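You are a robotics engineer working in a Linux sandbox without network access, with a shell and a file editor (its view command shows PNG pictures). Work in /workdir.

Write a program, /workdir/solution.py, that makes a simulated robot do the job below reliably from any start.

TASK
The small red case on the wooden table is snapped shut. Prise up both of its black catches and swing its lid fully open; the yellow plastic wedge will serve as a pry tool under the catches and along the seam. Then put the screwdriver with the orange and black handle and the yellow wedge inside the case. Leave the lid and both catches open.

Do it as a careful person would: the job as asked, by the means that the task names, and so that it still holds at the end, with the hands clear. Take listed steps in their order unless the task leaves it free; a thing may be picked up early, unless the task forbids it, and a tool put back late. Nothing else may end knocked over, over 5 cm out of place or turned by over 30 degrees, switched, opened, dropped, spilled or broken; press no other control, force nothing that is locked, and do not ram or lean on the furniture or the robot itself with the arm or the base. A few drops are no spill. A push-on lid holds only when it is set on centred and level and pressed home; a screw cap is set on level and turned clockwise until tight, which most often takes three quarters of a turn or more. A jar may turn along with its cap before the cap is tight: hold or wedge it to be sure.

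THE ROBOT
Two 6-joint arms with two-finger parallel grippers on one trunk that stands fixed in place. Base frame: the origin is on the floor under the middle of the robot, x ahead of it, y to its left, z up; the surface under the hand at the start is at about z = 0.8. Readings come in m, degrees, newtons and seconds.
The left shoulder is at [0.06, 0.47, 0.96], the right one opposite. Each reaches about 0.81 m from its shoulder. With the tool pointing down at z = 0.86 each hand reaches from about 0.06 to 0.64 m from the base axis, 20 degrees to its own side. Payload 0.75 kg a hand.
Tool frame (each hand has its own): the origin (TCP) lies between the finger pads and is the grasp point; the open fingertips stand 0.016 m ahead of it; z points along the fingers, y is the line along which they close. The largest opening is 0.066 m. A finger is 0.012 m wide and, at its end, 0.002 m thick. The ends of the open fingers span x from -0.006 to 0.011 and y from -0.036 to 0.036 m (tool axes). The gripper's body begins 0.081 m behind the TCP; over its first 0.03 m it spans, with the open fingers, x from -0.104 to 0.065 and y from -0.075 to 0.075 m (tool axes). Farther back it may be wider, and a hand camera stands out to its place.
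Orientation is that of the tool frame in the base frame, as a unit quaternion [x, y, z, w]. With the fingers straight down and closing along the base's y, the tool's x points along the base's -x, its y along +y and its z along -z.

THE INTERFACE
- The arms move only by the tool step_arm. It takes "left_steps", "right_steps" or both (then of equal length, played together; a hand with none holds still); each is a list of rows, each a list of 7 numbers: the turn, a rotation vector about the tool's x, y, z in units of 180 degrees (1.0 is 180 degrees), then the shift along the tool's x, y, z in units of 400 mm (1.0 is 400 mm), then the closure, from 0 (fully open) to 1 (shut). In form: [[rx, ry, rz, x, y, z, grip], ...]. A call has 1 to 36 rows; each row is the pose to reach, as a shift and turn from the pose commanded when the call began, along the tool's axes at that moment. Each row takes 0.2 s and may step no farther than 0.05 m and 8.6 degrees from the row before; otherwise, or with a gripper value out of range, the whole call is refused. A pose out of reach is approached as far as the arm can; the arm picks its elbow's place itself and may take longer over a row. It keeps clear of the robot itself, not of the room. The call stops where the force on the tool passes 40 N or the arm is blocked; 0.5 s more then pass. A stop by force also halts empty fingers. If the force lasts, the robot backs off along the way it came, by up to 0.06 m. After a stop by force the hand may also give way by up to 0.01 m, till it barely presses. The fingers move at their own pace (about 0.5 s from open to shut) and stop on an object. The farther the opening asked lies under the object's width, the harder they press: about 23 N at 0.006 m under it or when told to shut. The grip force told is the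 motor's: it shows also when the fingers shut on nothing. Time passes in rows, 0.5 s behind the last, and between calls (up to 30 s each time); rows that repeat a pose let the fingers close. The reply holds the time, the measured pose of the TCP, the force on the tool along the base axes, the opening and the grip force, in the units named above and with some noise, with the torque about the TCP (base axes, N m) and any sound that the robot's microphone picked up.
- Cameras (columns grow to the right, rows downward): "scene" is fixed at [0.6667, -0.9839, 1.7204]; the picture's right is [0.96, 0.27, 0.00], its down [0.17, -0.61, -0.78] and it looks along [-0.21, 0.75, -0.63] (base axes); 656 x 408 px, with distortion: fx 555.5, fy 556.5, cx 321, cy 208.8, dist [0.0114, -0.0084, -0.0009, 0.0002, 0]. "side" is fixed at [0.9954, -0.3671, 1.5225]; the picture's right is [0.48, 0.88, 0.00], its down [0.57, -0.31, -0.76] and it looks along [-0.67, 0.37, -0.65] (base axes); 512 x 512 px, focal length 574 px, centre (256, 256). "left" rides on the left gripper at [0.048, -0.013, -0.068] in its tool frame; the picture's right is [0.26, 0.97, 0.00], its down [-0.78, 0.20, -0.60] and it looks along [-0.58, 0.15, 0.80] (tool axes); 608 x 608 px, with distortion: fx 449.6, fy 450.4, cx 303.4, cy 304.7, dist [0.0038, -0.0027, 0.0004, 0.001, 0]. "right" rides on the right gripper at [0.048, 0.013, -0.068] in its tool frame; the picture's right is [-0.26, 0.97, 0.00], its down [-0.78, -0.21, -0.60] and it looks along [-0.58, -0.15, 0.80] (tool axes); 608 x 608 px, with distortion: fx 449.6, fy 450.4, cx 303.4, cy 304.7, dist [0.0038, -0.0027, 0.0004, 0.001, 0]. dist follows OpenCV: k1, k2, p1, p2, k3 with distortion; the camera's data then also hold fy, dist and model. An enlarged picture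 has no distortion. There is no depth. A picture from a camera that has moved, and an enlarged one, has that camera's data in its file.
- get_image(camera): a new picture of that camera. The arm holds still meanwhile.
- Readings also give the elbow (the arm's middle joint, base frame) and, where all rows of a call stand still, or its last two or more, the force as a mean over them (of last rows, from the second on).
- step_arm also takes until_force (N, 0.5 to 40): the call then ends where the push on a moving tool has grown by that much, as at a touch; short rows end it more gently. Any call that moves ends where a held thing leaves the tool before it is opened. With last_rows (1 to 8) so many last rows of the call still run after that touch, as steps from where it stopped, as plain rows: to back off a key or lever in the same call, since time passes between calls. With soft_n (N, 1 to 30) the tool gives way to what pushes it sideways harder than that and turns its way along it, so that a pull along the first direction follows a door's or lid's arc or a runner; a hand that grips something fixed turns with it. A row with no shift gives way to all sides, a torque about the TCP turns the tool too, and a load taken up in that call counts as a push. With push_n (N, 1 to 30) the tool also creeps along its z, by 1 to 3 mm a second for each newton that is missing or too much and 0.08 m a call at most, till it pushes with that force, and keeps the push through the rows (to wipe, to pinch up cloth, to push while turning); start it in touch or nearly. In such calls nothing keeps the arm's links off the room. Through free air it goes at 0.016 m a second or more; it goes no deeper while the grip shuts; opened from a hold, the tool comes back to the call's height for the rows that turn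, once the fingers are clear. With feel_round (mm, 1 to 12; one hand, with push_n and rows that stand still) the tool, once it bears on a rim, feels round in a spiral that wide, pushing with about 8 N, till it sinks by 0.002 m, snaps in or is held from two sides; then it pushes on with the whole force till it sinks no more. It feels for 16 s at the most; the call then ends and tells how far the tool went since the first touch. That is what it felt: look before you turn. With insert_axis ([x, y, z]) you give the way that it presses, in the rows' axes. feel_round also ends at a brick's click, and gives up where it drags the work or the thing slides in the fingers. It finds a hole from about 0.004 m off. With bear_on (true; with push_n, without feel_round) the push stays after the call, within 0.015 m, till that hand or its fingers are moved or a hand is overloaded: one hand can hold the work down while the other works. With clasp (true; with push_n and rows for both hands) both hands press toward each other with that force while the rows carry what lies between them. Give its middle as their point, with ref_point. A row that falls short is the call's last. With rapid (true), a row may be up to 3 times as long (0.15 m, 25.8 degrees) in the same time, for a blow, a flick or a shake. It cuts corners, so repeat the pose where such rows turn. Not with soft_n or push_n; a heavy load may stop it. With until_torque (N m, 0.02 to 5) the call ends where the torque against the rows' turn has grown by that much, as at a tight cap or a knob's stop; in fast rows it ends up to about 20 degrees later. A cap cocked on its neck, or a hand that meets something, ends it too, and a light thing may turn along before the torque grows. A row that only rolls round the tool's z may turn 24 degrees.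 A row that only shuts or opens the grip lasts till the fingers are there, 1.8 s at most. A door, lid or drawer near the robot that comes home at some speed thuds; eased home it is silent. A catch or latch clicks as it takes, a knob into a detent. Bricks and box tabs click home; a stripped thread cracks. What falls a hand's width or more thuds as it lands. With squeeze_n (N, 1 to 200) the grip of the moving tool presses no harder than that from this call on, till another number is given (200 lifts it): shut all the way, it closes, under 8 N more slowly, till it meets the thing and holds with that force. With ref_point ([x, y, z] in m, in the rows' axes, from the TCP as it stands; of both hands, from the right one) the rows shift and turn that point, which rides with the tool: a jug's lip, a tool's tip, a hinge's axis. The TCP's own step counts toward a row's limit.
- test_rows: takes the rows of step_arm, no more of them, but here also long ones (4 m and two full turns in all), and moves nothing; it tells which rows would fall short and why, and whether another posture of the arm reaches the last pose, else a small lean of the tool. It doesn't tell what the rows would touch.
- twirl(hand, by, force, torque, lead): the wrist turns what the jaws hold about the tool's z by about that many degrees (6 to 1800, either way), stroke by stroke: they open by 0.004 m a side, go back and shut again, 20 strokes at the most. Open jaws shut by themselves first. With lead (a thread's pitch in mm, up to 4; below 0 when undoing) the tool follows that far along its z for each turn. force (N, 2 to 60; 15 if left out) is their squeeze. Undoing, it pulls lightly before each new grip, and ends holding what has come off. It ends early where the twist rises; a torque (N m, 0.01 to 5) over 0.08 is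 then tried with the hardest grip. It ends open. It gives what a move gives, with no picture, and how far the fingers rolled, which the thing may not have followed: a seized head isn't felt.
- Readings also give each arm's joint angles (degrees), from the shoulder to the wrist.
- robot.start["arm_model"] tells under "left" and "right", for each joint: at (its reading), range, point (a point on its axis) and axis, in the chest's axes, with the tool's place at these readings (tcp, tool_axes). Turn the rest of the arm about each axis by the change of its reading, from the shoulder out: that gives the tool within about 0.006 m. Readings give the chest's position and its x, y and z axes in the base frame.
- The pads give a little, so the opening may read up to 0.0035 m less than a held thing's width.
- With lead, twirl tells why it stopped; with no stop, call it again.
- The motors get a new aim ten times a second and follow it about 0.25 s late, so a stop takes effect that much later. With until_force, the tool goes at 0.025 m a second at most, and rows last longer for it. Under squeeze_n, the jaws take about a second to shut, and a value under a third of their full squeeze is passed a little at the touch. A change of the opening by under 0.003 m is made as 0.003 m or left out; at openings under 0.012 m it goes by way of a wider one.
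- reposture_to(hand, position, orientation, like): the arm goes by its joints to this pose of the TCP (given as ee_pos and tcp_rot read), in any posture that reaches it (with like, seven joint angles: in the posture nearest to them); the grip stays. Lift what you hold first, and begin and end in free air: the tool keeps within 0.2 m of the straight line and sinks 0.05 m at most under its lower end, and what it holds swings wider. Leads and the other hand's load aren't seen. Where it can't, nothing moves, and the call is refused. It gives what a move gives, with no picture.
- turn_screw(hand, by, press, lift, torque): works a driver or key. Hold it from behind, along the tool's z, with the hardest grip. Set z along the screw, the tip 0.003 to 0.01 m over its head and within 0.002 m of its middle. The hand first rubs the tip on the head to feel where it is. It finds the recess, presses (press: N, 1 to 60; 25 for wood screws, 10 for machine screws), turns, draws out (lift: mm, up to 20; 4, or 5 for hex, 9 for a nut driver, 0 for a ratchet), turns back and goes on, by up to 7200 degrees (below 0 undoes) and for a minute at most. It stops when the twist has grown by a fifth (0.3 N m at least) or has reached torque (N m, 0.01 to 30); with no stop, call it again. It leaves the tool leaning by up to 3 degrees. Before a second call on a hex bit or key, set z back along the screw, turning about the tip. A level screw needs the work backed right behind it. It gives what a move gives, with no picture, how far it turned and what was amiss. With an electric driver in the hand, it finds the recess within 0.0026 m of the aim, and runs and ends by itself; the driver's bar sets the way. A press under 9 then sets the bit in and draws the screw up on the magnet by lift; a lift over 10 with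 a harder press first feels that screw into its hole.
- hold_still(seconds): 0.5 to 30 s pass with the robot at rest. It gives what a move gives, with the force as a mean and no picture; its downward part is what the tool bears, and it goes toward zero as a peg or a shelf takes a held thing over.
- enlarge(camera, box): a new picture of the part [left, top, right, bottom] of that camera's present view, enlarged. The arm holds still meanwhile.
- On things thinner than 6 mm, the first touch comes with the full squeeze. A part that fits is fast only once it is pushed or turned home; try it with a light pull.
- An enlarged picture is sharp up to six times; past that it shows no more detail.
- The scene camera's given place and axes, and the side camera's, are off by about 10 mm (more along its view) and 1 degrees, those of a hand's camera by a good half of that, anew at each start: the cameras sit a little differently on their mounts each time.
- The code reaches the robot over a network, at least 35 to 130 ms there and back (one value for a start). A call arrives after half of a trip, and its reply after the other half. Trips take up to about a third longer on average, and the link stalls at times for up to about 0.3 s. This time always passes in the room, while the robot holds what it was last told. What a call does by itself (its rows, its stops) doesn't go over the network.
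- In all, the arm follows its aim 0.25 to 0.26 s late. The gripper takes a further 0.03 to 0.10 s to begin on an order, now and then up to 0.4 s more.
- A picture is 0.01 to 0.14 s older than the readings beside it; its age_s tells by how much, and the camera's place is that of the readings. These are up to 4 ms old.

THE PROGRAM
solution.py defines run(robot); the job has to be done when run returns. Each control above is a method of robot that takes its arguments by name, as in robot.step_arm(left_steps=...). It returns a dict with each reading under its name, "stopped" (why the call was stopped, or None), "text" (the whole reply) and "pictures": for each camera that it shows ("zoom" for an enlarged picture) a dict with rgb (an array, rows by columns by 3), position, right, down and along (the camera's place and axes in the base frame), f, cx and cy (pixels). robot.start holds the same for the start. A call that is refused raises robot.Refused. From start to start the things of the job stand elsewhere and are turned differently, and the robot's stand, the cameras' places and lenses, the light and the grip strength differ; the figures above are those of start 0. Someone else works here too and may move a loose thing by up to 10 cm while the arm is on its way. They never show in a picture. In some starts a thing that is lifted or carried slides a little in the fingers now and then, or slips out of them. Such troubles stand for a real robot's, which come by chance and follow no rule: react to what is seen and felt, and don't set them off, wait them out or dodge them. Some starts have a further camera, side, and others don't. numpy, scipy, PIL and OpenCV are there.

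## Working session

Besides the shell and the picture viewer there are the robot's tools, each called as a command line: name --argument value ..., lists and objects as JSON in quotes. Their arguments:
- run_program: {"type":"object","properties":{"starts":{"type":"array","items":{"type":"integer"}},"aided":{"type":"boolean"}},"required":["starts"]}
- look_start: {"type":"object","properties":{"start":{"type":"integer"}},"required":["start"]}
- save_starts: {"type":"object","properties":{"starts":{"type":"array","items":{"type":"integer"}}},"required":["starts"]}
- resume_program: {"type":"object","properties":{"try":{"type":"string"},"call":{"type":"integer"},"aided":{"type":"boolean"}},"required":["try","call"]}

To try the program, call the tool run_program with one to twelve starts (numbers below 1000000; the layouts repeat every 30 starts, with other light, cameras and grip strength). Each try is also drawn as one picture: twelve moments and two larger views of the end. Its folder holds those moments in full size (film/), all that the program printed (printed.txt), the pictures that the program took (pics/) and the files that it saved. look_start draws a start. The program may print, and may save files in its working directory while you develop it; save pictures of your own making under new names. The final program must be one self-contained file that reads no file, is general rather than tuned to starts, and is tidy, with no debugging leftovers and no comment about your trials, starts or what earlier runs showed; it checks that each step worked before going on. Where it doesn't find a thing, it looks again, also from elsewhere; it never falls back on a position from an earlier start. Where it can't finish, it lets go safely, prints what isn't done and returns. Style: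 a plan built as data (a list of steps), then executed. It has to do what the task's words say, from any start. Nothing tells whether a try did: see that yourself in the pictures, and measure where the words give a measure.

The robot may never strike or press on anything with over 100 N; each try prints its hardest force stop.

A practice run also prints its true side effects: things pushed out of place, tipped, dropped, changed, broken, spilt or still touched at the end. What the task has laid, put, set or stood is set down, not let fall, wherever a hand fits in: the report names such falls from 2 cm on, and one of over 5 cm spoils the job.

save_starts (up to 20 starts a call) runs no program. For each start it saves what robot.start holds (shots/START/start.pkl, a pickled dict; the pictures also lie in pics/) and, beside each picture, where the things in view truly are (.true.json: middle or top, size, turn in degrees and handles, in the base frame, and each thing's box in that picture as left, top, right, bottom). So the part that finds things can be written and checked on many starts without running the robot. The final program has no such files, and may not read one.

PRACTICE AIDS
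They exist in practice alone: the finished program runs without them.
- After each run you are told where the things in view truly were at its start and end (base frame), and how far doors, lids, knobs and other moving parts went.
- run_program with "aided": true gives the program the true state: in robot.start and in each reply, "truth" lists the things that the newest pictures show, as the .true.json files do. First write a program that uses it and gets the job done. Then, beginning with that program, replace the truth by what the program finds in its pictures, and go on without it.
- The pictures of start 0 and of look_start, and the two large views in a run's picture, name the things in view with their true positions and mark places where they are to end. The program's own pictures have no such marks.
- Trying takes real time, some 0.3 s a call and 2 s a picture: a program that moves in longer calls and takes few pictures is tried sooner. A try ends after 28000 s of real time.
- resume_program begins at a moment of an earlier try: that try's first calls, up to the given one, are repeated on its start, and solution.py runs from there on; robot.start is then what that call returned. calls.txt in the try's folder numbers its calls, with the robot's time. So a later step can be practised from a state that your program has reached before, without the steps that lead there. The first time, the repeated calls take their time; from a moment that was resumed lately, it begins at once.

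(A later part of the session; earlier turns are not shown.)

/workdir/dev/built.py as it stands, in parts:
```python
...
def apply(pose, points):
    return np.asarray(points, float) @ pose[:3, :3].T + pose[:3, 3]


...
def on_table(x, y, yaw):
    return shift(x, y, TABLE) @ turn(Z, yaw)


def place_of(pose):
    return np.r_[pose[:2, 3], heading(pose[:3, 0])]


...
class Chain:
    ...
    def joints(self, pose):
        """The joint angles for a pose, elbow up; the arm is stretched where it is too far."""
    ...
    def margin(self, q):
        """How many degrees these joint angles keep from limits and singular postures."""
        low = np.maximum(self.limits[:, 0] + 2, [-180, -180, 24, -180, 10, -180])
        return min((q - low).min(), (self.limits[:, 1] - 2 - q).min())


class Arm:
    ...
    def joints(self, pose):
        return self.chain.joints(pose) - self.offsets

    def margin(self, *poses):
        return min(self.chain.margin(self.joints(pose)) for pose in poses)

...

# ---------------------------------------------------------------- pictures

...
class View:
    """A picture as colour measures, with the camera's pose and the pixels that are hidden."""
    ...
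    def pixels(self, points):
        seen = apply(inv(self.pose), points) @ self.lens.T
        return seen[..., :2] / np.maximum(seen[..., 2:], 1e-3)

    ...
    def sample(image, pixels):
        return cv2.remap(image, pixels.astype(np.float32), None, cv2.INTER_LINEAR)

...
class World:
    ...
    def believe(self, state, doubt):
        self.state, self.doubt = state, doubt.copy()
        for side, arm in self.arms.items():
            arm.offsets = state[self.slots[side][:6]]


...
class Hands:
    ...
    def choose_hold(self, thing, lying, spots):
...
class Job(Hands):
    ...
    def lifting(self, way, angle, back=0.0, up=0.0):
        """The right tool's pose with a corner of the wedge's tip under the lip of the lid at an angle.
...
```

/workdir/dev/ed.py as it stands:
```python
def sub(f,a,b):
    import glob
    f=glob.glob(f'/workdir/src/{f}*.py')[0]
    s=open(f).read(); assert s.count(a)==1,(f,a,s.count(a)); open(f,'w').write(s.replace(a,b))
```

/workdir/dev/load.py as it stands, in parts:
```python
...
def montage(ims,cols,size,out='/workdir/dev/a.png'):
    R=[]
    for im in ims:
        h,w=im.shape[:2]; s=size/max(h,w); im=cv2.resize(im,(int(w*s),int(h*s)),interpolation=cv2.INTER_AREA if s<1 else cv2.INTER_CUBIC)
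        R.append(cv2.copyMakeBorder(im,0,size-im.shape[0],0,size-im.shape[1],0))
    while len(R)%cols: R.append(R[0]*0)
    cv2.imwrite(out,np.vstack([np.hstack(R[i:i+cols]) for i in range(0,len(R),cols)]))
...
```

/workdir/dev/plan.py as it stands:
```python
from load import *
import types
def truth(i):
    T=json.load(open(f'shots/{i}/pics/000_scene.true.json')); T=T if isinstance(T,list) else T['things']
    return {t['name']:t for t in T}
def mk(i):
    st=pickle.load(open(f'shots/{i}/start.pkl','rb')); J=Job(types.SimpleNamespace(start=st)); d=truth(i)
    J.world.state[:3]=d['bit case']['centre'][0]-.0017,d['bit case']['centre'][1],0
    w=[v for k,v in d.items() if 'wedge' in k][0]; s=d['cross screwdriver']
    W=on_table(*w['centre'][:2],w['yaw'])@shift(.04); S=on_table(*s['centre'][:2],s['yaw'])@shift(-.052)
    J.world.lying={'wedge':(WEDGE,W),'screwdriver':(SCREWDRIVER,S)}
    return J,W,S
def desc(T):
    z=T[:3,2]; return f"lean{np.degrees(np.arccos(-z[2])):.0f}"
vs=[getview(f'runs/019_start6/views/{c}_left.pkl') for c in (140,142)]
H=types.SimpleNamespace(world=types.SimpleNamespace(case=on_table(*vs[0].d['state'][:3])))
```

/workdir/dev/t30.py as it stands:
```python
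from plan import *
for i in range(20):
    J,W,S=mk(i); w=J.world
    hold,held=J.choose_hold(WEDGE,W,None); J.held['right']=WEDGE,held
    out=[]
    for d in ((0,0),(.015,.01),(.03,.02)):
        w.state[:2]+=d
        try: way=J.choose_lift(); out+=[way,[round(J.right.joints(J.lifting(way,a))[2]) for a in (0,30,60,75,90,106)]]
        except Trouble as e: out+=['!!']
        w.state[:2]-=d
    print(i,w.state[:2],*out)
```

```bash
cd /workdir && grep -n "==\|!!\|check_hold" runs/026_start92/out.txt | cut -c1-200 | head -40; cat > dev/t31.py <<'EOF'
from plan import *
d=pickle.load(open(sorted(glob.glob('runs/026_start92/views/*_right.pkl'))[-4],'rb'))
J,W,S=mk(2); w=J.world; print(d['held'].keys(), d['state'][:3])
for f in sorted(glob.glob('runs/026_start92/views/*.pkl')):
    d=pickle.load(open(f,'rb'))
    if 'right' in d['held']: last=d
w.believe(last['state'],w.doubt); J.held['right']=WEDGE,last['held']['right']; print(last['held']['right'],J.right.offsets)
for way in product((55,62,70),(10,20,30,40),(0,35,70)):
    ps=[J.lifting(way,a) for a in (0,30,60,75,90,106)]
    print(way,[round(J.right.joints(p)[2]) for p in ps],[round(J.right.margin(p)) for p in ps])
EOF
python dev/t31.py
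```

```text
1:== step 0 find the case at call 0, t 0 real 1s
11:== step 1 calibrate the left arm at call 4, t 0 real 6s
36:== step 2 calibrate the right arm at call 20, t 38 real 58s
60:== step 3 clear the way of the catches at call 35, t 65 real 100s
68:== step 4 take the wedge at call 41, t 81 real 125s
82:    fit#29 check_hold right@55 found 87 share 0.94 x [ 0.001  0.001 -0.001 -2.576  0.709]
84:== step 5 prise up the right catch at call 56, t 106 real 164s
90:    fit#32 check_hold right@60 found 84 share 0.94 x [ 0.001  0.001 -0.001 -2.599  0.69 ]
100:    fit#35 check_hold right@70 found 91 share 1.00 x [ 0.001  0.001 -0.001 -2.671  0.404]
119:== step 6 prise up the left catch at call 86, t 185 real 322s
125:    fit#41 check_hold right@89 found 84 share 1.00 x [ 0.001  0.001 -0.001 -2.893  0.552]
135:    fit#44 check_hold right@99 found 74 share 1.00 x [ 0.001  0.001 -0.001 -2.634  0.397]
157:== step 7 swing the lid open at call 118, t 253 real 461s
164:!! call 124: Could not swing the lid open: the lid is out of reach ['attempt:1380', 'open_lid:1305', 'choose_lift:1288']
170:!! call 130: Could not swing the lid open: the lid is out of reach ['attempt:1380', 'open_lid:1305', 'choose_lift:1288']
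176:!! call 136: Could not swing the lid open: the lid is out of reach ['attempt:1380', 'open_lid:1305', 'choose_lift:1288']
182:    fit#55 check_hold right@141 found 82 share 1.00 x [ 0.     0.001 -0.001  3.175  0.656]
200:    fit#61 check_hold right@158 found 86 share 0.95 x [-0.001  0.001 -0.    -2.543  0.414]
208:!! call 165: Could not swing the lid open: the lid is out of reach ['attempt:1380', 'open_lid:1305', 'choose_lift:1288']
214:!! call 171: Could not swing the lid open: the lid is out of reach ['attempt:1380', 'open_lid:1305', 'choose_lift:1288']
221:    fit#68 check_hold right@176 found 85 share 0.96 x [-0.001  0.001 -0.001 -2.666  0.487]
227:== end 8 at call 182, real 653s
dict_keys([]) [0.521 0.05  0.368]
[[-0.924  0.007  0.383 -0.045]
 [ 0.007  1.     0.     0.001]
 [-0.383  0.003 -0.924  0.   ]
 [ 0.     0.     0.     1.   ]] [ 0.099 -0.013 -0.187  0.545 -1.22   3.217]
(55, 10, 0) [11, 51, 11, 11, 11, 11] [-13, 22, -13, -13, -13, -13]
(55, 10, 35) [11, 51, 11, 11, 11, 11] [-13, 22, -13, -13, -13, -13]
(55, 10, 70) [11, 51, 11, 11, 11, 11] [-13, 22, -13, -13, -13, -13]
(55, 20, 0) [11, 55, 21, 11, 11, 11] [-13, 24, -3, -13, -13, -13]
(55, 20, 35) [11, 55, 21, 11, 11, 11] [-13, 24, -3, -13, -13, -13]
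(55, 20, 70) [11, 55, 21, 11, 11, 11] [-13, 24, -3, -13, -13, -13]
(55, 30, 0) [11, 59, 35, 11, 11, 11] [-13, 27, 11, -13, -13, -13]
(55, 30, 35) [11, 59, 35, 11, 11, 11] [-13, 27, 11, -13, -13, -13]
(55, 30, 70) [11, 59, 35, 11, 11, 11] [-13, 27, 11, -13, -13, -13]
(55, 40, 0) [11, 62, 42, 11, 11, 11] [-13, 28, 18, -13, -13, -13]
(55, 40, 35) [11, 62, 42, 11, 11, 11] [-13, 28, 18, -13, -13, -13]
(55, 40, 70) [11, 62, 42, 11, 11, 11] [-13, 28, 18, -13, -13, -13]
(62, 10, 0) [11, 56, 26, 11, 11, 11] [-13, 23, 2, -13, -13, -13]
(62, 10, 35) [11, 56, 26, 11, 11, 11] [-13, 23, 2, -13, -13, -13]
(62, 10, 70) [11, 56, 26, 11, 11, 11] [-13, 23, 2, -13, -13, -13]
(62, 20, 0) [11, 60, 41, 11, 11, 11] [-13, 26, 17, -13, -13, -13]
(62, 20, 35) [11, 60, 41, 11, 11, 11] [-13, 26, 17, -13, -13, -13]
(62, 20, 70) [11, 60, 41, 11, 11, 11] [-13, 26, 17, -13, -13, -13]
(62, 30, 0) [11, 64, 49, 25, 11, 11] [-13, 28, 25, 1, -13, -13]
(62, 30, 35) [11, 64, 49, 25, 11, 11] [-13, 28, 25, 1, -13, -13]
(62, 30, 70) [11, 64, 49, 25, 11, 11] [-13, 28, 25, 1, -13, -13]
(62, 40, 0) [11, 67, 55, 34, 11, 11] [-13, 30, 30, 10, -13, -13]
(62, 40, 35) [11, 67, 55, 34, 11, 11] [-13, 30, 30, 10, -13, -13]
(62, 40, 70) [11, 67, 55, 34, 11, 11] [-13, 30, 30, 10, -13, -13]
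(70, 10, 0) [11, 56, 42, 11, 11, 11] [-13, 23, 18, -13, -13, -13]
(70, 10, 35) [11, 56, 42, 11, 11, 11] [-13, 23, 18, -13, -13, -13]
(70, 10, 70) [11, 56, 42, 11, 11, 11] [-13, 23, 18, -13, -13, -13]
(70, 20, 0) [11, 60, 53, 34, 11, 11] [-13, 26, 26, 10, -13, -13]
(70, 20, 35) [11, 60, 53, 34, 11, 11] [-13, 26, 26, 10, -13, -13]
(70, 20, 70) [11, 60, 53, 34, 27, 11] [-13, 26, 26, 10, 3, -13]
(70, 30, 0) [11, 64, 60, 45, 11, 11] [-13, 28, 30, 21, -13, -13]
(70, 30, 35) [11, 64, 60, 45, 23, 11] [-13, 28, 30, 21, -1, -13]
(70, 30, 70) [11, 64, 60, 45, 38, 11] [-13, 28, 30, 21, 14, -13]
(70, 40, 0) [11, 67, 65, 50, 11, 11] [-13, 30, 30, 26, -13, -13]
(70, 40, 35) [11, 67, 65, 50, 30, 11] [-13, 30, 30, 26, 6, -13]
(70, 40, 70) [11, 67, 65, 50, 41, 11] [-13, 30, 30, 26, 17, -13]
```

```bash
cd /workdir && sed -n 68,83p runs/026_start92/out.txt | cut -c1-210; cat > dev/t32.py <<'EOF'
from plan import *
for i in range(20):
    J,W,S=mk(i); w=J.world
    hold,held=J.choose_hold(WEDGE,W,None); z=hold[:3,2]
    print(i,place_of(W).round(2),'pitch',round(np.degrees(np.arcsin(z[0]))),'roll',round(np.degrees(np.arcsin(z[1]))),J.right.joints(W@hold).round())
print(J.right.chain.limits)
EOF
python dev/t32.py
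```

```text
== step 4 take the wedge at call 41, t 81 real 125s
    search ['scene', 'side'] 1 0.8 [  0.561  -0.215 240.   ]
  [45] t92 r n41 to [ 0.56  -0.144  0.978] err [ 2.3 -0.1 -0.1] dq [-0.1  0.6 -1.  -0.1  0.3  0.1] F [-28. -19.  -9.] op37.9 L0 R0 lid0 case[0.52, 0.046] -90.0 
    search ['right'] 1 0.86 [ 0.6   -0.149 60.   ]
    fit#24 fit right@46 found 110 share 1.00 x [  0.562  -0.222 243.241]
    fit#25 fit right@46 found 90 share 0.82 x [ 0.599 -0.15  62.268]
    fit#26 fit right@46 found 110 share 1.00 x [  0.562  -0.222 243.241]
  [47] t95 r n5 to [ 0.581 -0.183  0.907] err [ 0.3 -1.  -4.6] dq [-0.1  0.5 -0.1  0.1  0.1 -0.4] F [28. 14.  0.] op37.9 L0 R0 lid0 case[0.52, 0.046] -90.0 
  [48] t97 r n4 to [ 0.581 -0.183  0.862] err [ 0.2 -0.7  0.8] dq [-0.   0.1 -0.4 -0.2  0.6  0.3] F [6. 2. 6.] op37.9 L0 R0 lid0 case[0.52, 0.046] -90.0 
    fit#27 fit right@49 found 110 share 1.00 x [   0.561   -0.222 -116.421]
  [50] t99 r n3 to [ 0.581 -0.183  0.833] err [0.5 0.3 1.2] dq [ 0.1 -0.1 -0.  -0.1 -0.1  0.1] F [6. 3. 5.] op37.9 L0 R0 lid0 case[0.52, 0.046] -90.0 
    fit#28 fit right@51 found 110 share 1.00 x [   0.562   -0.222 -116.481]
  [52] t101 r n4 to [ 0.581 -0.183  0.817] err [ 0.3  0.5 -0.1] dq [ 0.  -0.   0.1  0.  -0.2 -0.2] F [4. 1. 7.] op37.9 L0 R0 lid0 case[0.52, 0.046] -90.0 
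  [54] t104 r n4 to [ 0.581 -0.183  0.847] err [-1.3  0.6 -3.9] dq [ 0.1  0.2  0.5  0.2 -0.5 -0.6] F [-3. -1. -9.] op20.9 L0 R0 lid0 case[0.52, 0.046] -90.0 
    fit#29 check_hold right@55 found 87 share 0.94 x [ 0.001  0.001 -0.001 -2.576  0.709]
  [56] t106 r n4 to [ 0.581 -0.183  0.907] err [-0.4 -0.2 -2.2] dq [-0.   0.3 -0.2  0.   0.3 -0.3] F [-4. -2. -9.] op20.9 L0 R0 lid0 case[0.52, 0.046] -90.0 
0 [ 0.52 -0.31 -7.  ] pitch 0 roll 0 [21. 29. 96.  0. 54. 28.]
1 [   0.35   -0.23 -136.  ] pitch 0 roll 0 [ 40.  27. 101.   0.  52. 165.]
2 [ 0.59 -0.15 63.  ] pitch 10 roll 0 [ 26.  49.  59.   7.  64. -40.]
3 [ 0.45 -0.35 83.  ] pitch 0 roll 0 [ 10.  21. 111.  -0.  48. -73.]
4 [ 0.43 -0.39 96.  ] pitch 0 roll 0 [  5.  20. 113.  -0.  47. -91.]
5 [   0.42   -0.19 -125.  ] pitch 0 roll 0 [ 39.  40.  76.   0.  63. 164.]
6 [  0.31  -0.14 116.  ] pitch 0 roll 0 [ 46.  22. 110.  -0.  48. -70.]
7 [  0.3   -0.19 -37.  ] pitch 0 roll 0 [ 57.  19. 115.   0.  46.  93.]
8 [ 0.46 -0.22 44.  ] pitch 0 roll 0 [ 31.  28. 100.  -0.  53. -13.]
9 [   0.48   -0.29 -177.  ] pitch 0 roll 0 [  22.   40.   77.   -0.   63. -161.]
10 [  0.47  -0.25 -77.  ] pitch 0 roll 0 [ 34.  37.  83.   0.  60. 111.]
11 [  0.29  -0.13 125.  ] pitch 0 roll 0 [ 50.  23. 108.  -0.  49. -75.]
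12 [ 0.38 -0.17 50.  ] pitch 0 roll 0 [ 42.  21. 111.   0.  48.  -8.]
13 [ 0.59 -0.21 -9.  ] pitch 0 roll 4 [28. 49. 60.  3. 69. 36.]
14 [ 0.55 -0.22 16.  ] pitch 0 roll 0 [28. 40. 78.  0. 63. 12.]
15 [  0.29  -0.25 170.  ] pitch 0 roll 0 [  38.   16.  119.   -0.   44. -132.]
16 [  0.49  -0.19 162.  ] pitch 0 roll -4 [  28.   45.   68.    3.   65. -135.]
17 [   0.47   -0.22 -114.  ] pitch 0 roll 0 [ 34.  43.  72.   0.  66. 148.]
18 [  0.34  -0.29 -59.  ] pitch 0 roll 0 [ 41.  14. 123.   0.  43. 100.]
19 [   0.22   -0.21 -163.  ] pitch 0 roll 0 [  54.   15.  121.   -0.   44. -143.]
[[-175.  175.]
 [-104.   70.]
 [   2.  178.]
 [-175.  175.]
 [-105.  126.]
 [-175.  175.]]
```

```bash
cd /workdir && cat > dev/t33.py <<'EOF'
from plan import *
im=np.full((900,1400,3),255,np.uint8)
def P(p,k): return (int(350+700*k-p[1]*1000-(200 if k==0 else 200)),int(450-p[0]*1000+(0 if k==0 else 450)))
for i in range(20):
    d=truth(i); c=np.array(d['bit case']['centre'][:2])
    if i==0: print({k:(v.get('size'),v.get('yaw')) for k,v in d.items()})
    for n,t in d.items():
        if 'size' not in t or 'centre' not in t or 'yaw' not in t or t['size'][0]<.05 or 'catch' in n or 'lid' in n: continue
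        T=on_table(*t['centre'][:2],t['yaw']); s=np.array(t['size'])/2
        pts=apply(T,[(s[0],s[1],0),(s[0],-s[1],0),(-s[0],-s[1],0),(-s[0],s[1],0)])[:,:2]
        col=(0,200,200) if 'wedge' in n else (0,0,255) if 'case' in n else (0,120,255) if 'screwdriver' in n else (255,0,0) if 'hammer' in n else (0,160,0)
        for k,o in ((0,c),(1,0)): cv2.polylines(im,[np.array([P(p-o,k) for p in pts])],True,col,1)
for k in (0,1):
    for g in np.arange(-.6,.8,.1):
        for h in np.arange(-.6,.3,.1): cv2.circle(im,P((g,h),k),2,(0,0,0),-1)
cv2.imwrite('dev/a.png',im)
EOF
python dev/t33.py
```

```text
{'bit case left catch': (None, None), 'bit case right catch': (None, None), 'bit case lid': (None, None), 'cross screwdriver': ([0.204, 0.034, 0.031], 175.0), 'tile wedge': ([0.08, 0.022, 0.014], -7.0), 'bit case': ([0.278, 0.19, 0.042], -90.0)}
```

View /workdir/dev/a.png

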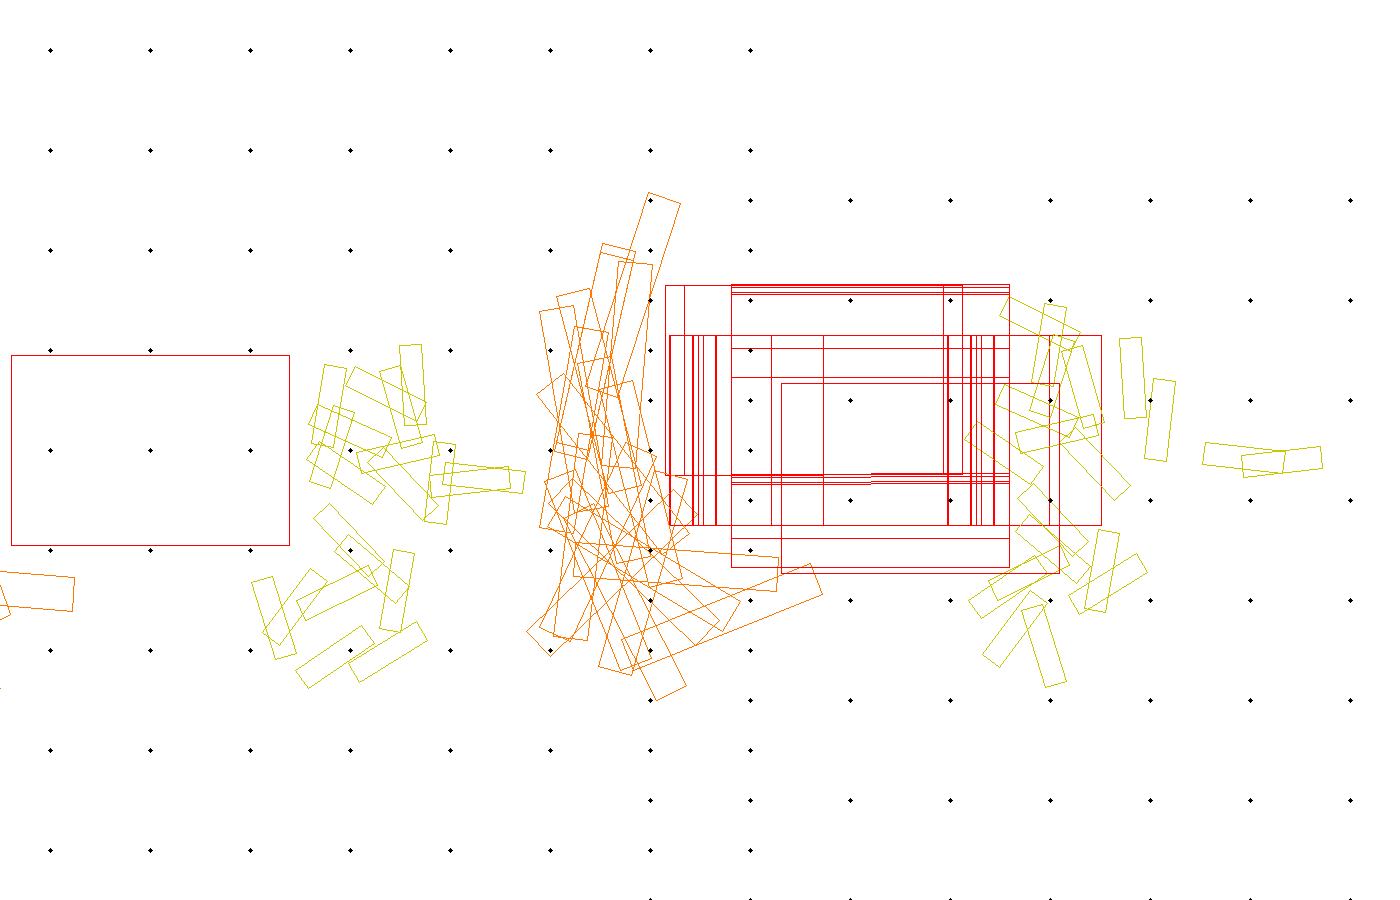

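```bash
cd /workdir && cat > dev/t34.py <<'EOF'
from plan import *
ims=[]
for i in range(20):
    st=pickle.load(open(f'shots/{i}/start.pkl','rb')); d=truth(i); c=np.array(d['bit case']['centre'][:2])
    v=View(st['pictures']['scene']); xs=np.arange(.2,-.3,-.0018); ys=np.arange(.0,-.5,-.0018)
    g=np.stack([xs[:,None]+c[0]+0*ys,ys+c[1]+0*xs[:,None],np.full((len(xs),len(ys)),.8)],-1)
    im=View.sample(v.rgb,v.pixels(g))[:,:,::-1].copy()
    P=lambda x,y:(int(-y/.0018),int((.2-x)/.0018))
    cv2.rectangle(im,P(-.17,-.15),P(.02,-.25),(0,255,0),1); cv2.putText(im,str(i),(3,15),0,.5,(0,255,0),1); ims.append(im)
montage(ims,5,278)
EOF
python dev/t34.py
```

```text
(no output)
```

View /workdir/dev/a.png

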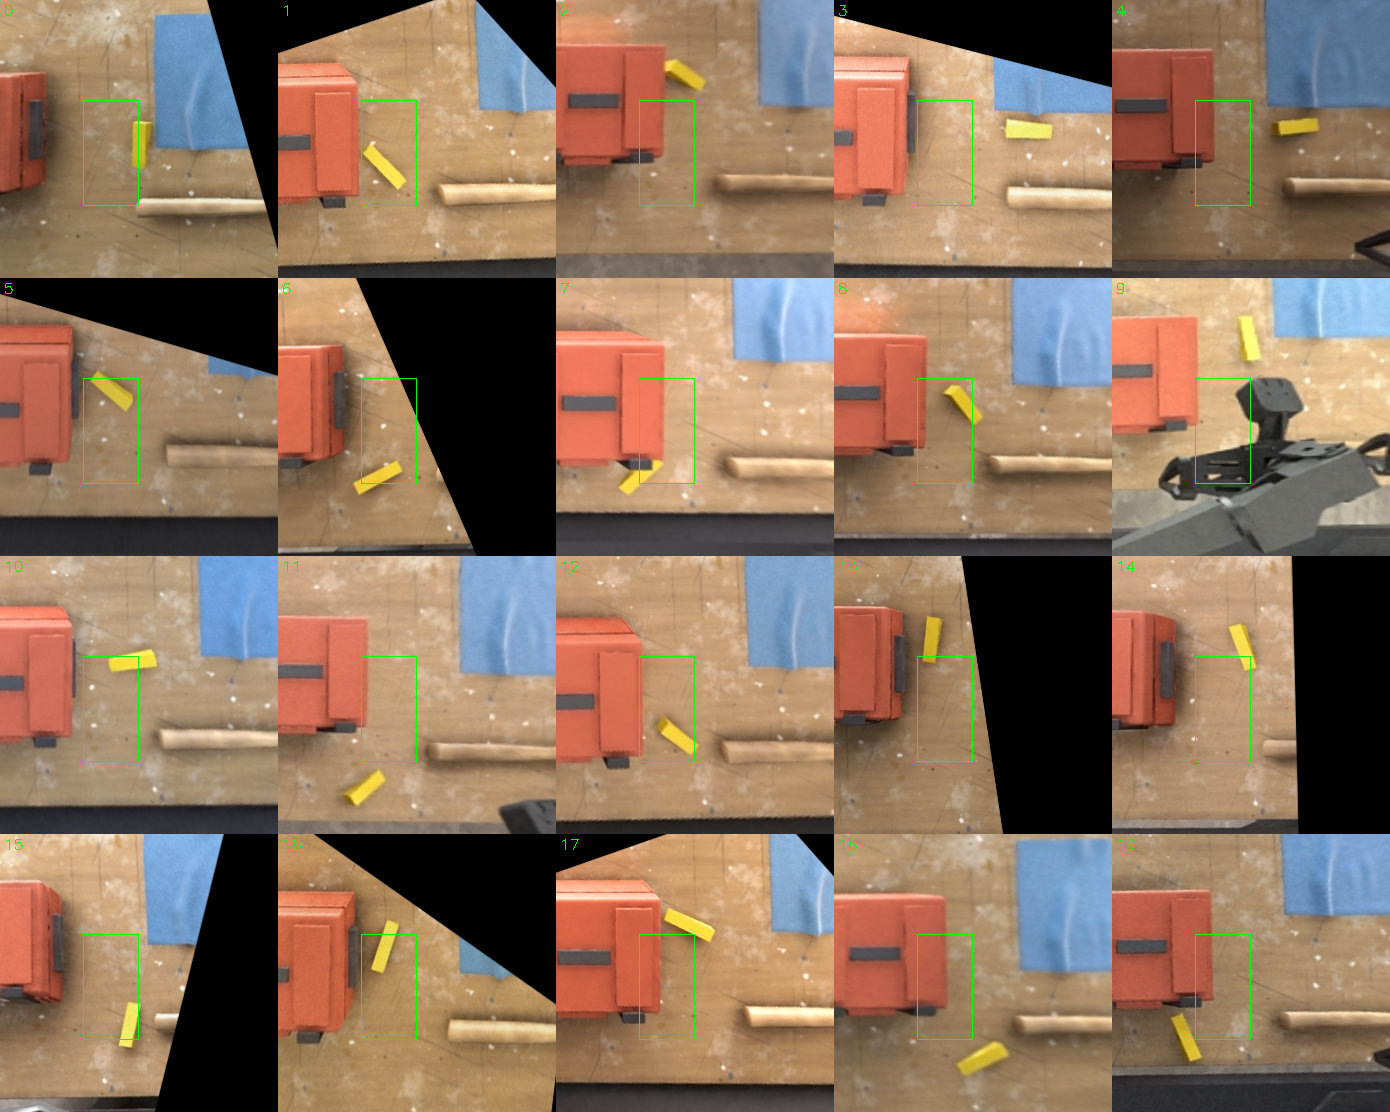

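```bash
cd /workdir && cp -r src dev/src_026 && python - <<'EOF'
import sys; sys.path.insert(0,'dev')
from ed import sub
# ---- the slide along the rim is not needed with an upright hold
sub('p7','''        As the lid comes upright, the wedge's underside takes over and pushes the lid's rim,
        along which it may then slide towards the right arm.
        """
        pitch, yaw = min(15 + 1.5 * angle, way[0]), way[1] * min(1, angle / 80)
        along = -0.025 - way[2] / 1000 * np.clip((angle - 75) / 25, 0, 1)
''','''        As the lid comes upright, the wedge's underside takes over and pushes the lid's rim.
        """
        pitch, yaw = min(15 + 1.5 * angle, way[0]), way[1] * min(1, angle / 80)
''')
sub('p7','''[-0.092 - aside - back, along, 0.052 + up])''','''[-0.092 - aside - back, -0.025, 0.052 + up])''')
sub('p7','''        """The wedge's last pitch, yaw and slide (mm): as square to the lid as the arm's reach allows."""
        for elbow, way in product(ELBOWS, sorted(product((55, 62, 70), (10, 20, 30, 40), (0, 35, 70)), key=sum)):
            poses = [self.lifting(way, angle) for angle in (0, 30, 60, 75, 90, 106)]
''','''        """The wedge's last pitch and yaw: as square to the lid as the arm's reach allows."""
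        for elbow, way in product(ELBOWS, sorted(product((55, 62, 70), (10, 20, 30, 40)), key=sum)):
            poses = [self.lifting(way, angle) for angle in (0, 30, 60, 85, 106)]
''')
EOF
sed -i 's/(0,30,60,75,90,106)/(0,30,60,85,106)/' dev/t30.py; sed -i 's/for d in ((0,0),(.015,.01),(.03,.02))/for d in ((0,0),(.015,.01),(.03,.02),(.045,.02))/; s/hold,held=J.choose_hold(WEDGE,W,None); J.held/held=inv(leaning((-.048,0,.0165))); J.held/' dev/t30.py; python dev/t30.py | awk 'NR==3||NR==6||NR==12'
```

```text
2 [0.518 0.046] (70, 30) [49, 80, 80, 65, 35] !! !! !!
5 [0.468 0.042] (70, 20) [61, 82, 82, 70, 51] (70, 20) [54, 78, 77, 64, 39] (70, 30) [45, 77, 79, 65, 38] (70, 30) [41, 76, 77, 61, 27]
11 [0.518 0.027] (70, 30) [57, 86, 85, 70, 45] (70, 30) [49, 81, 80, 63, 30] !! !!
```

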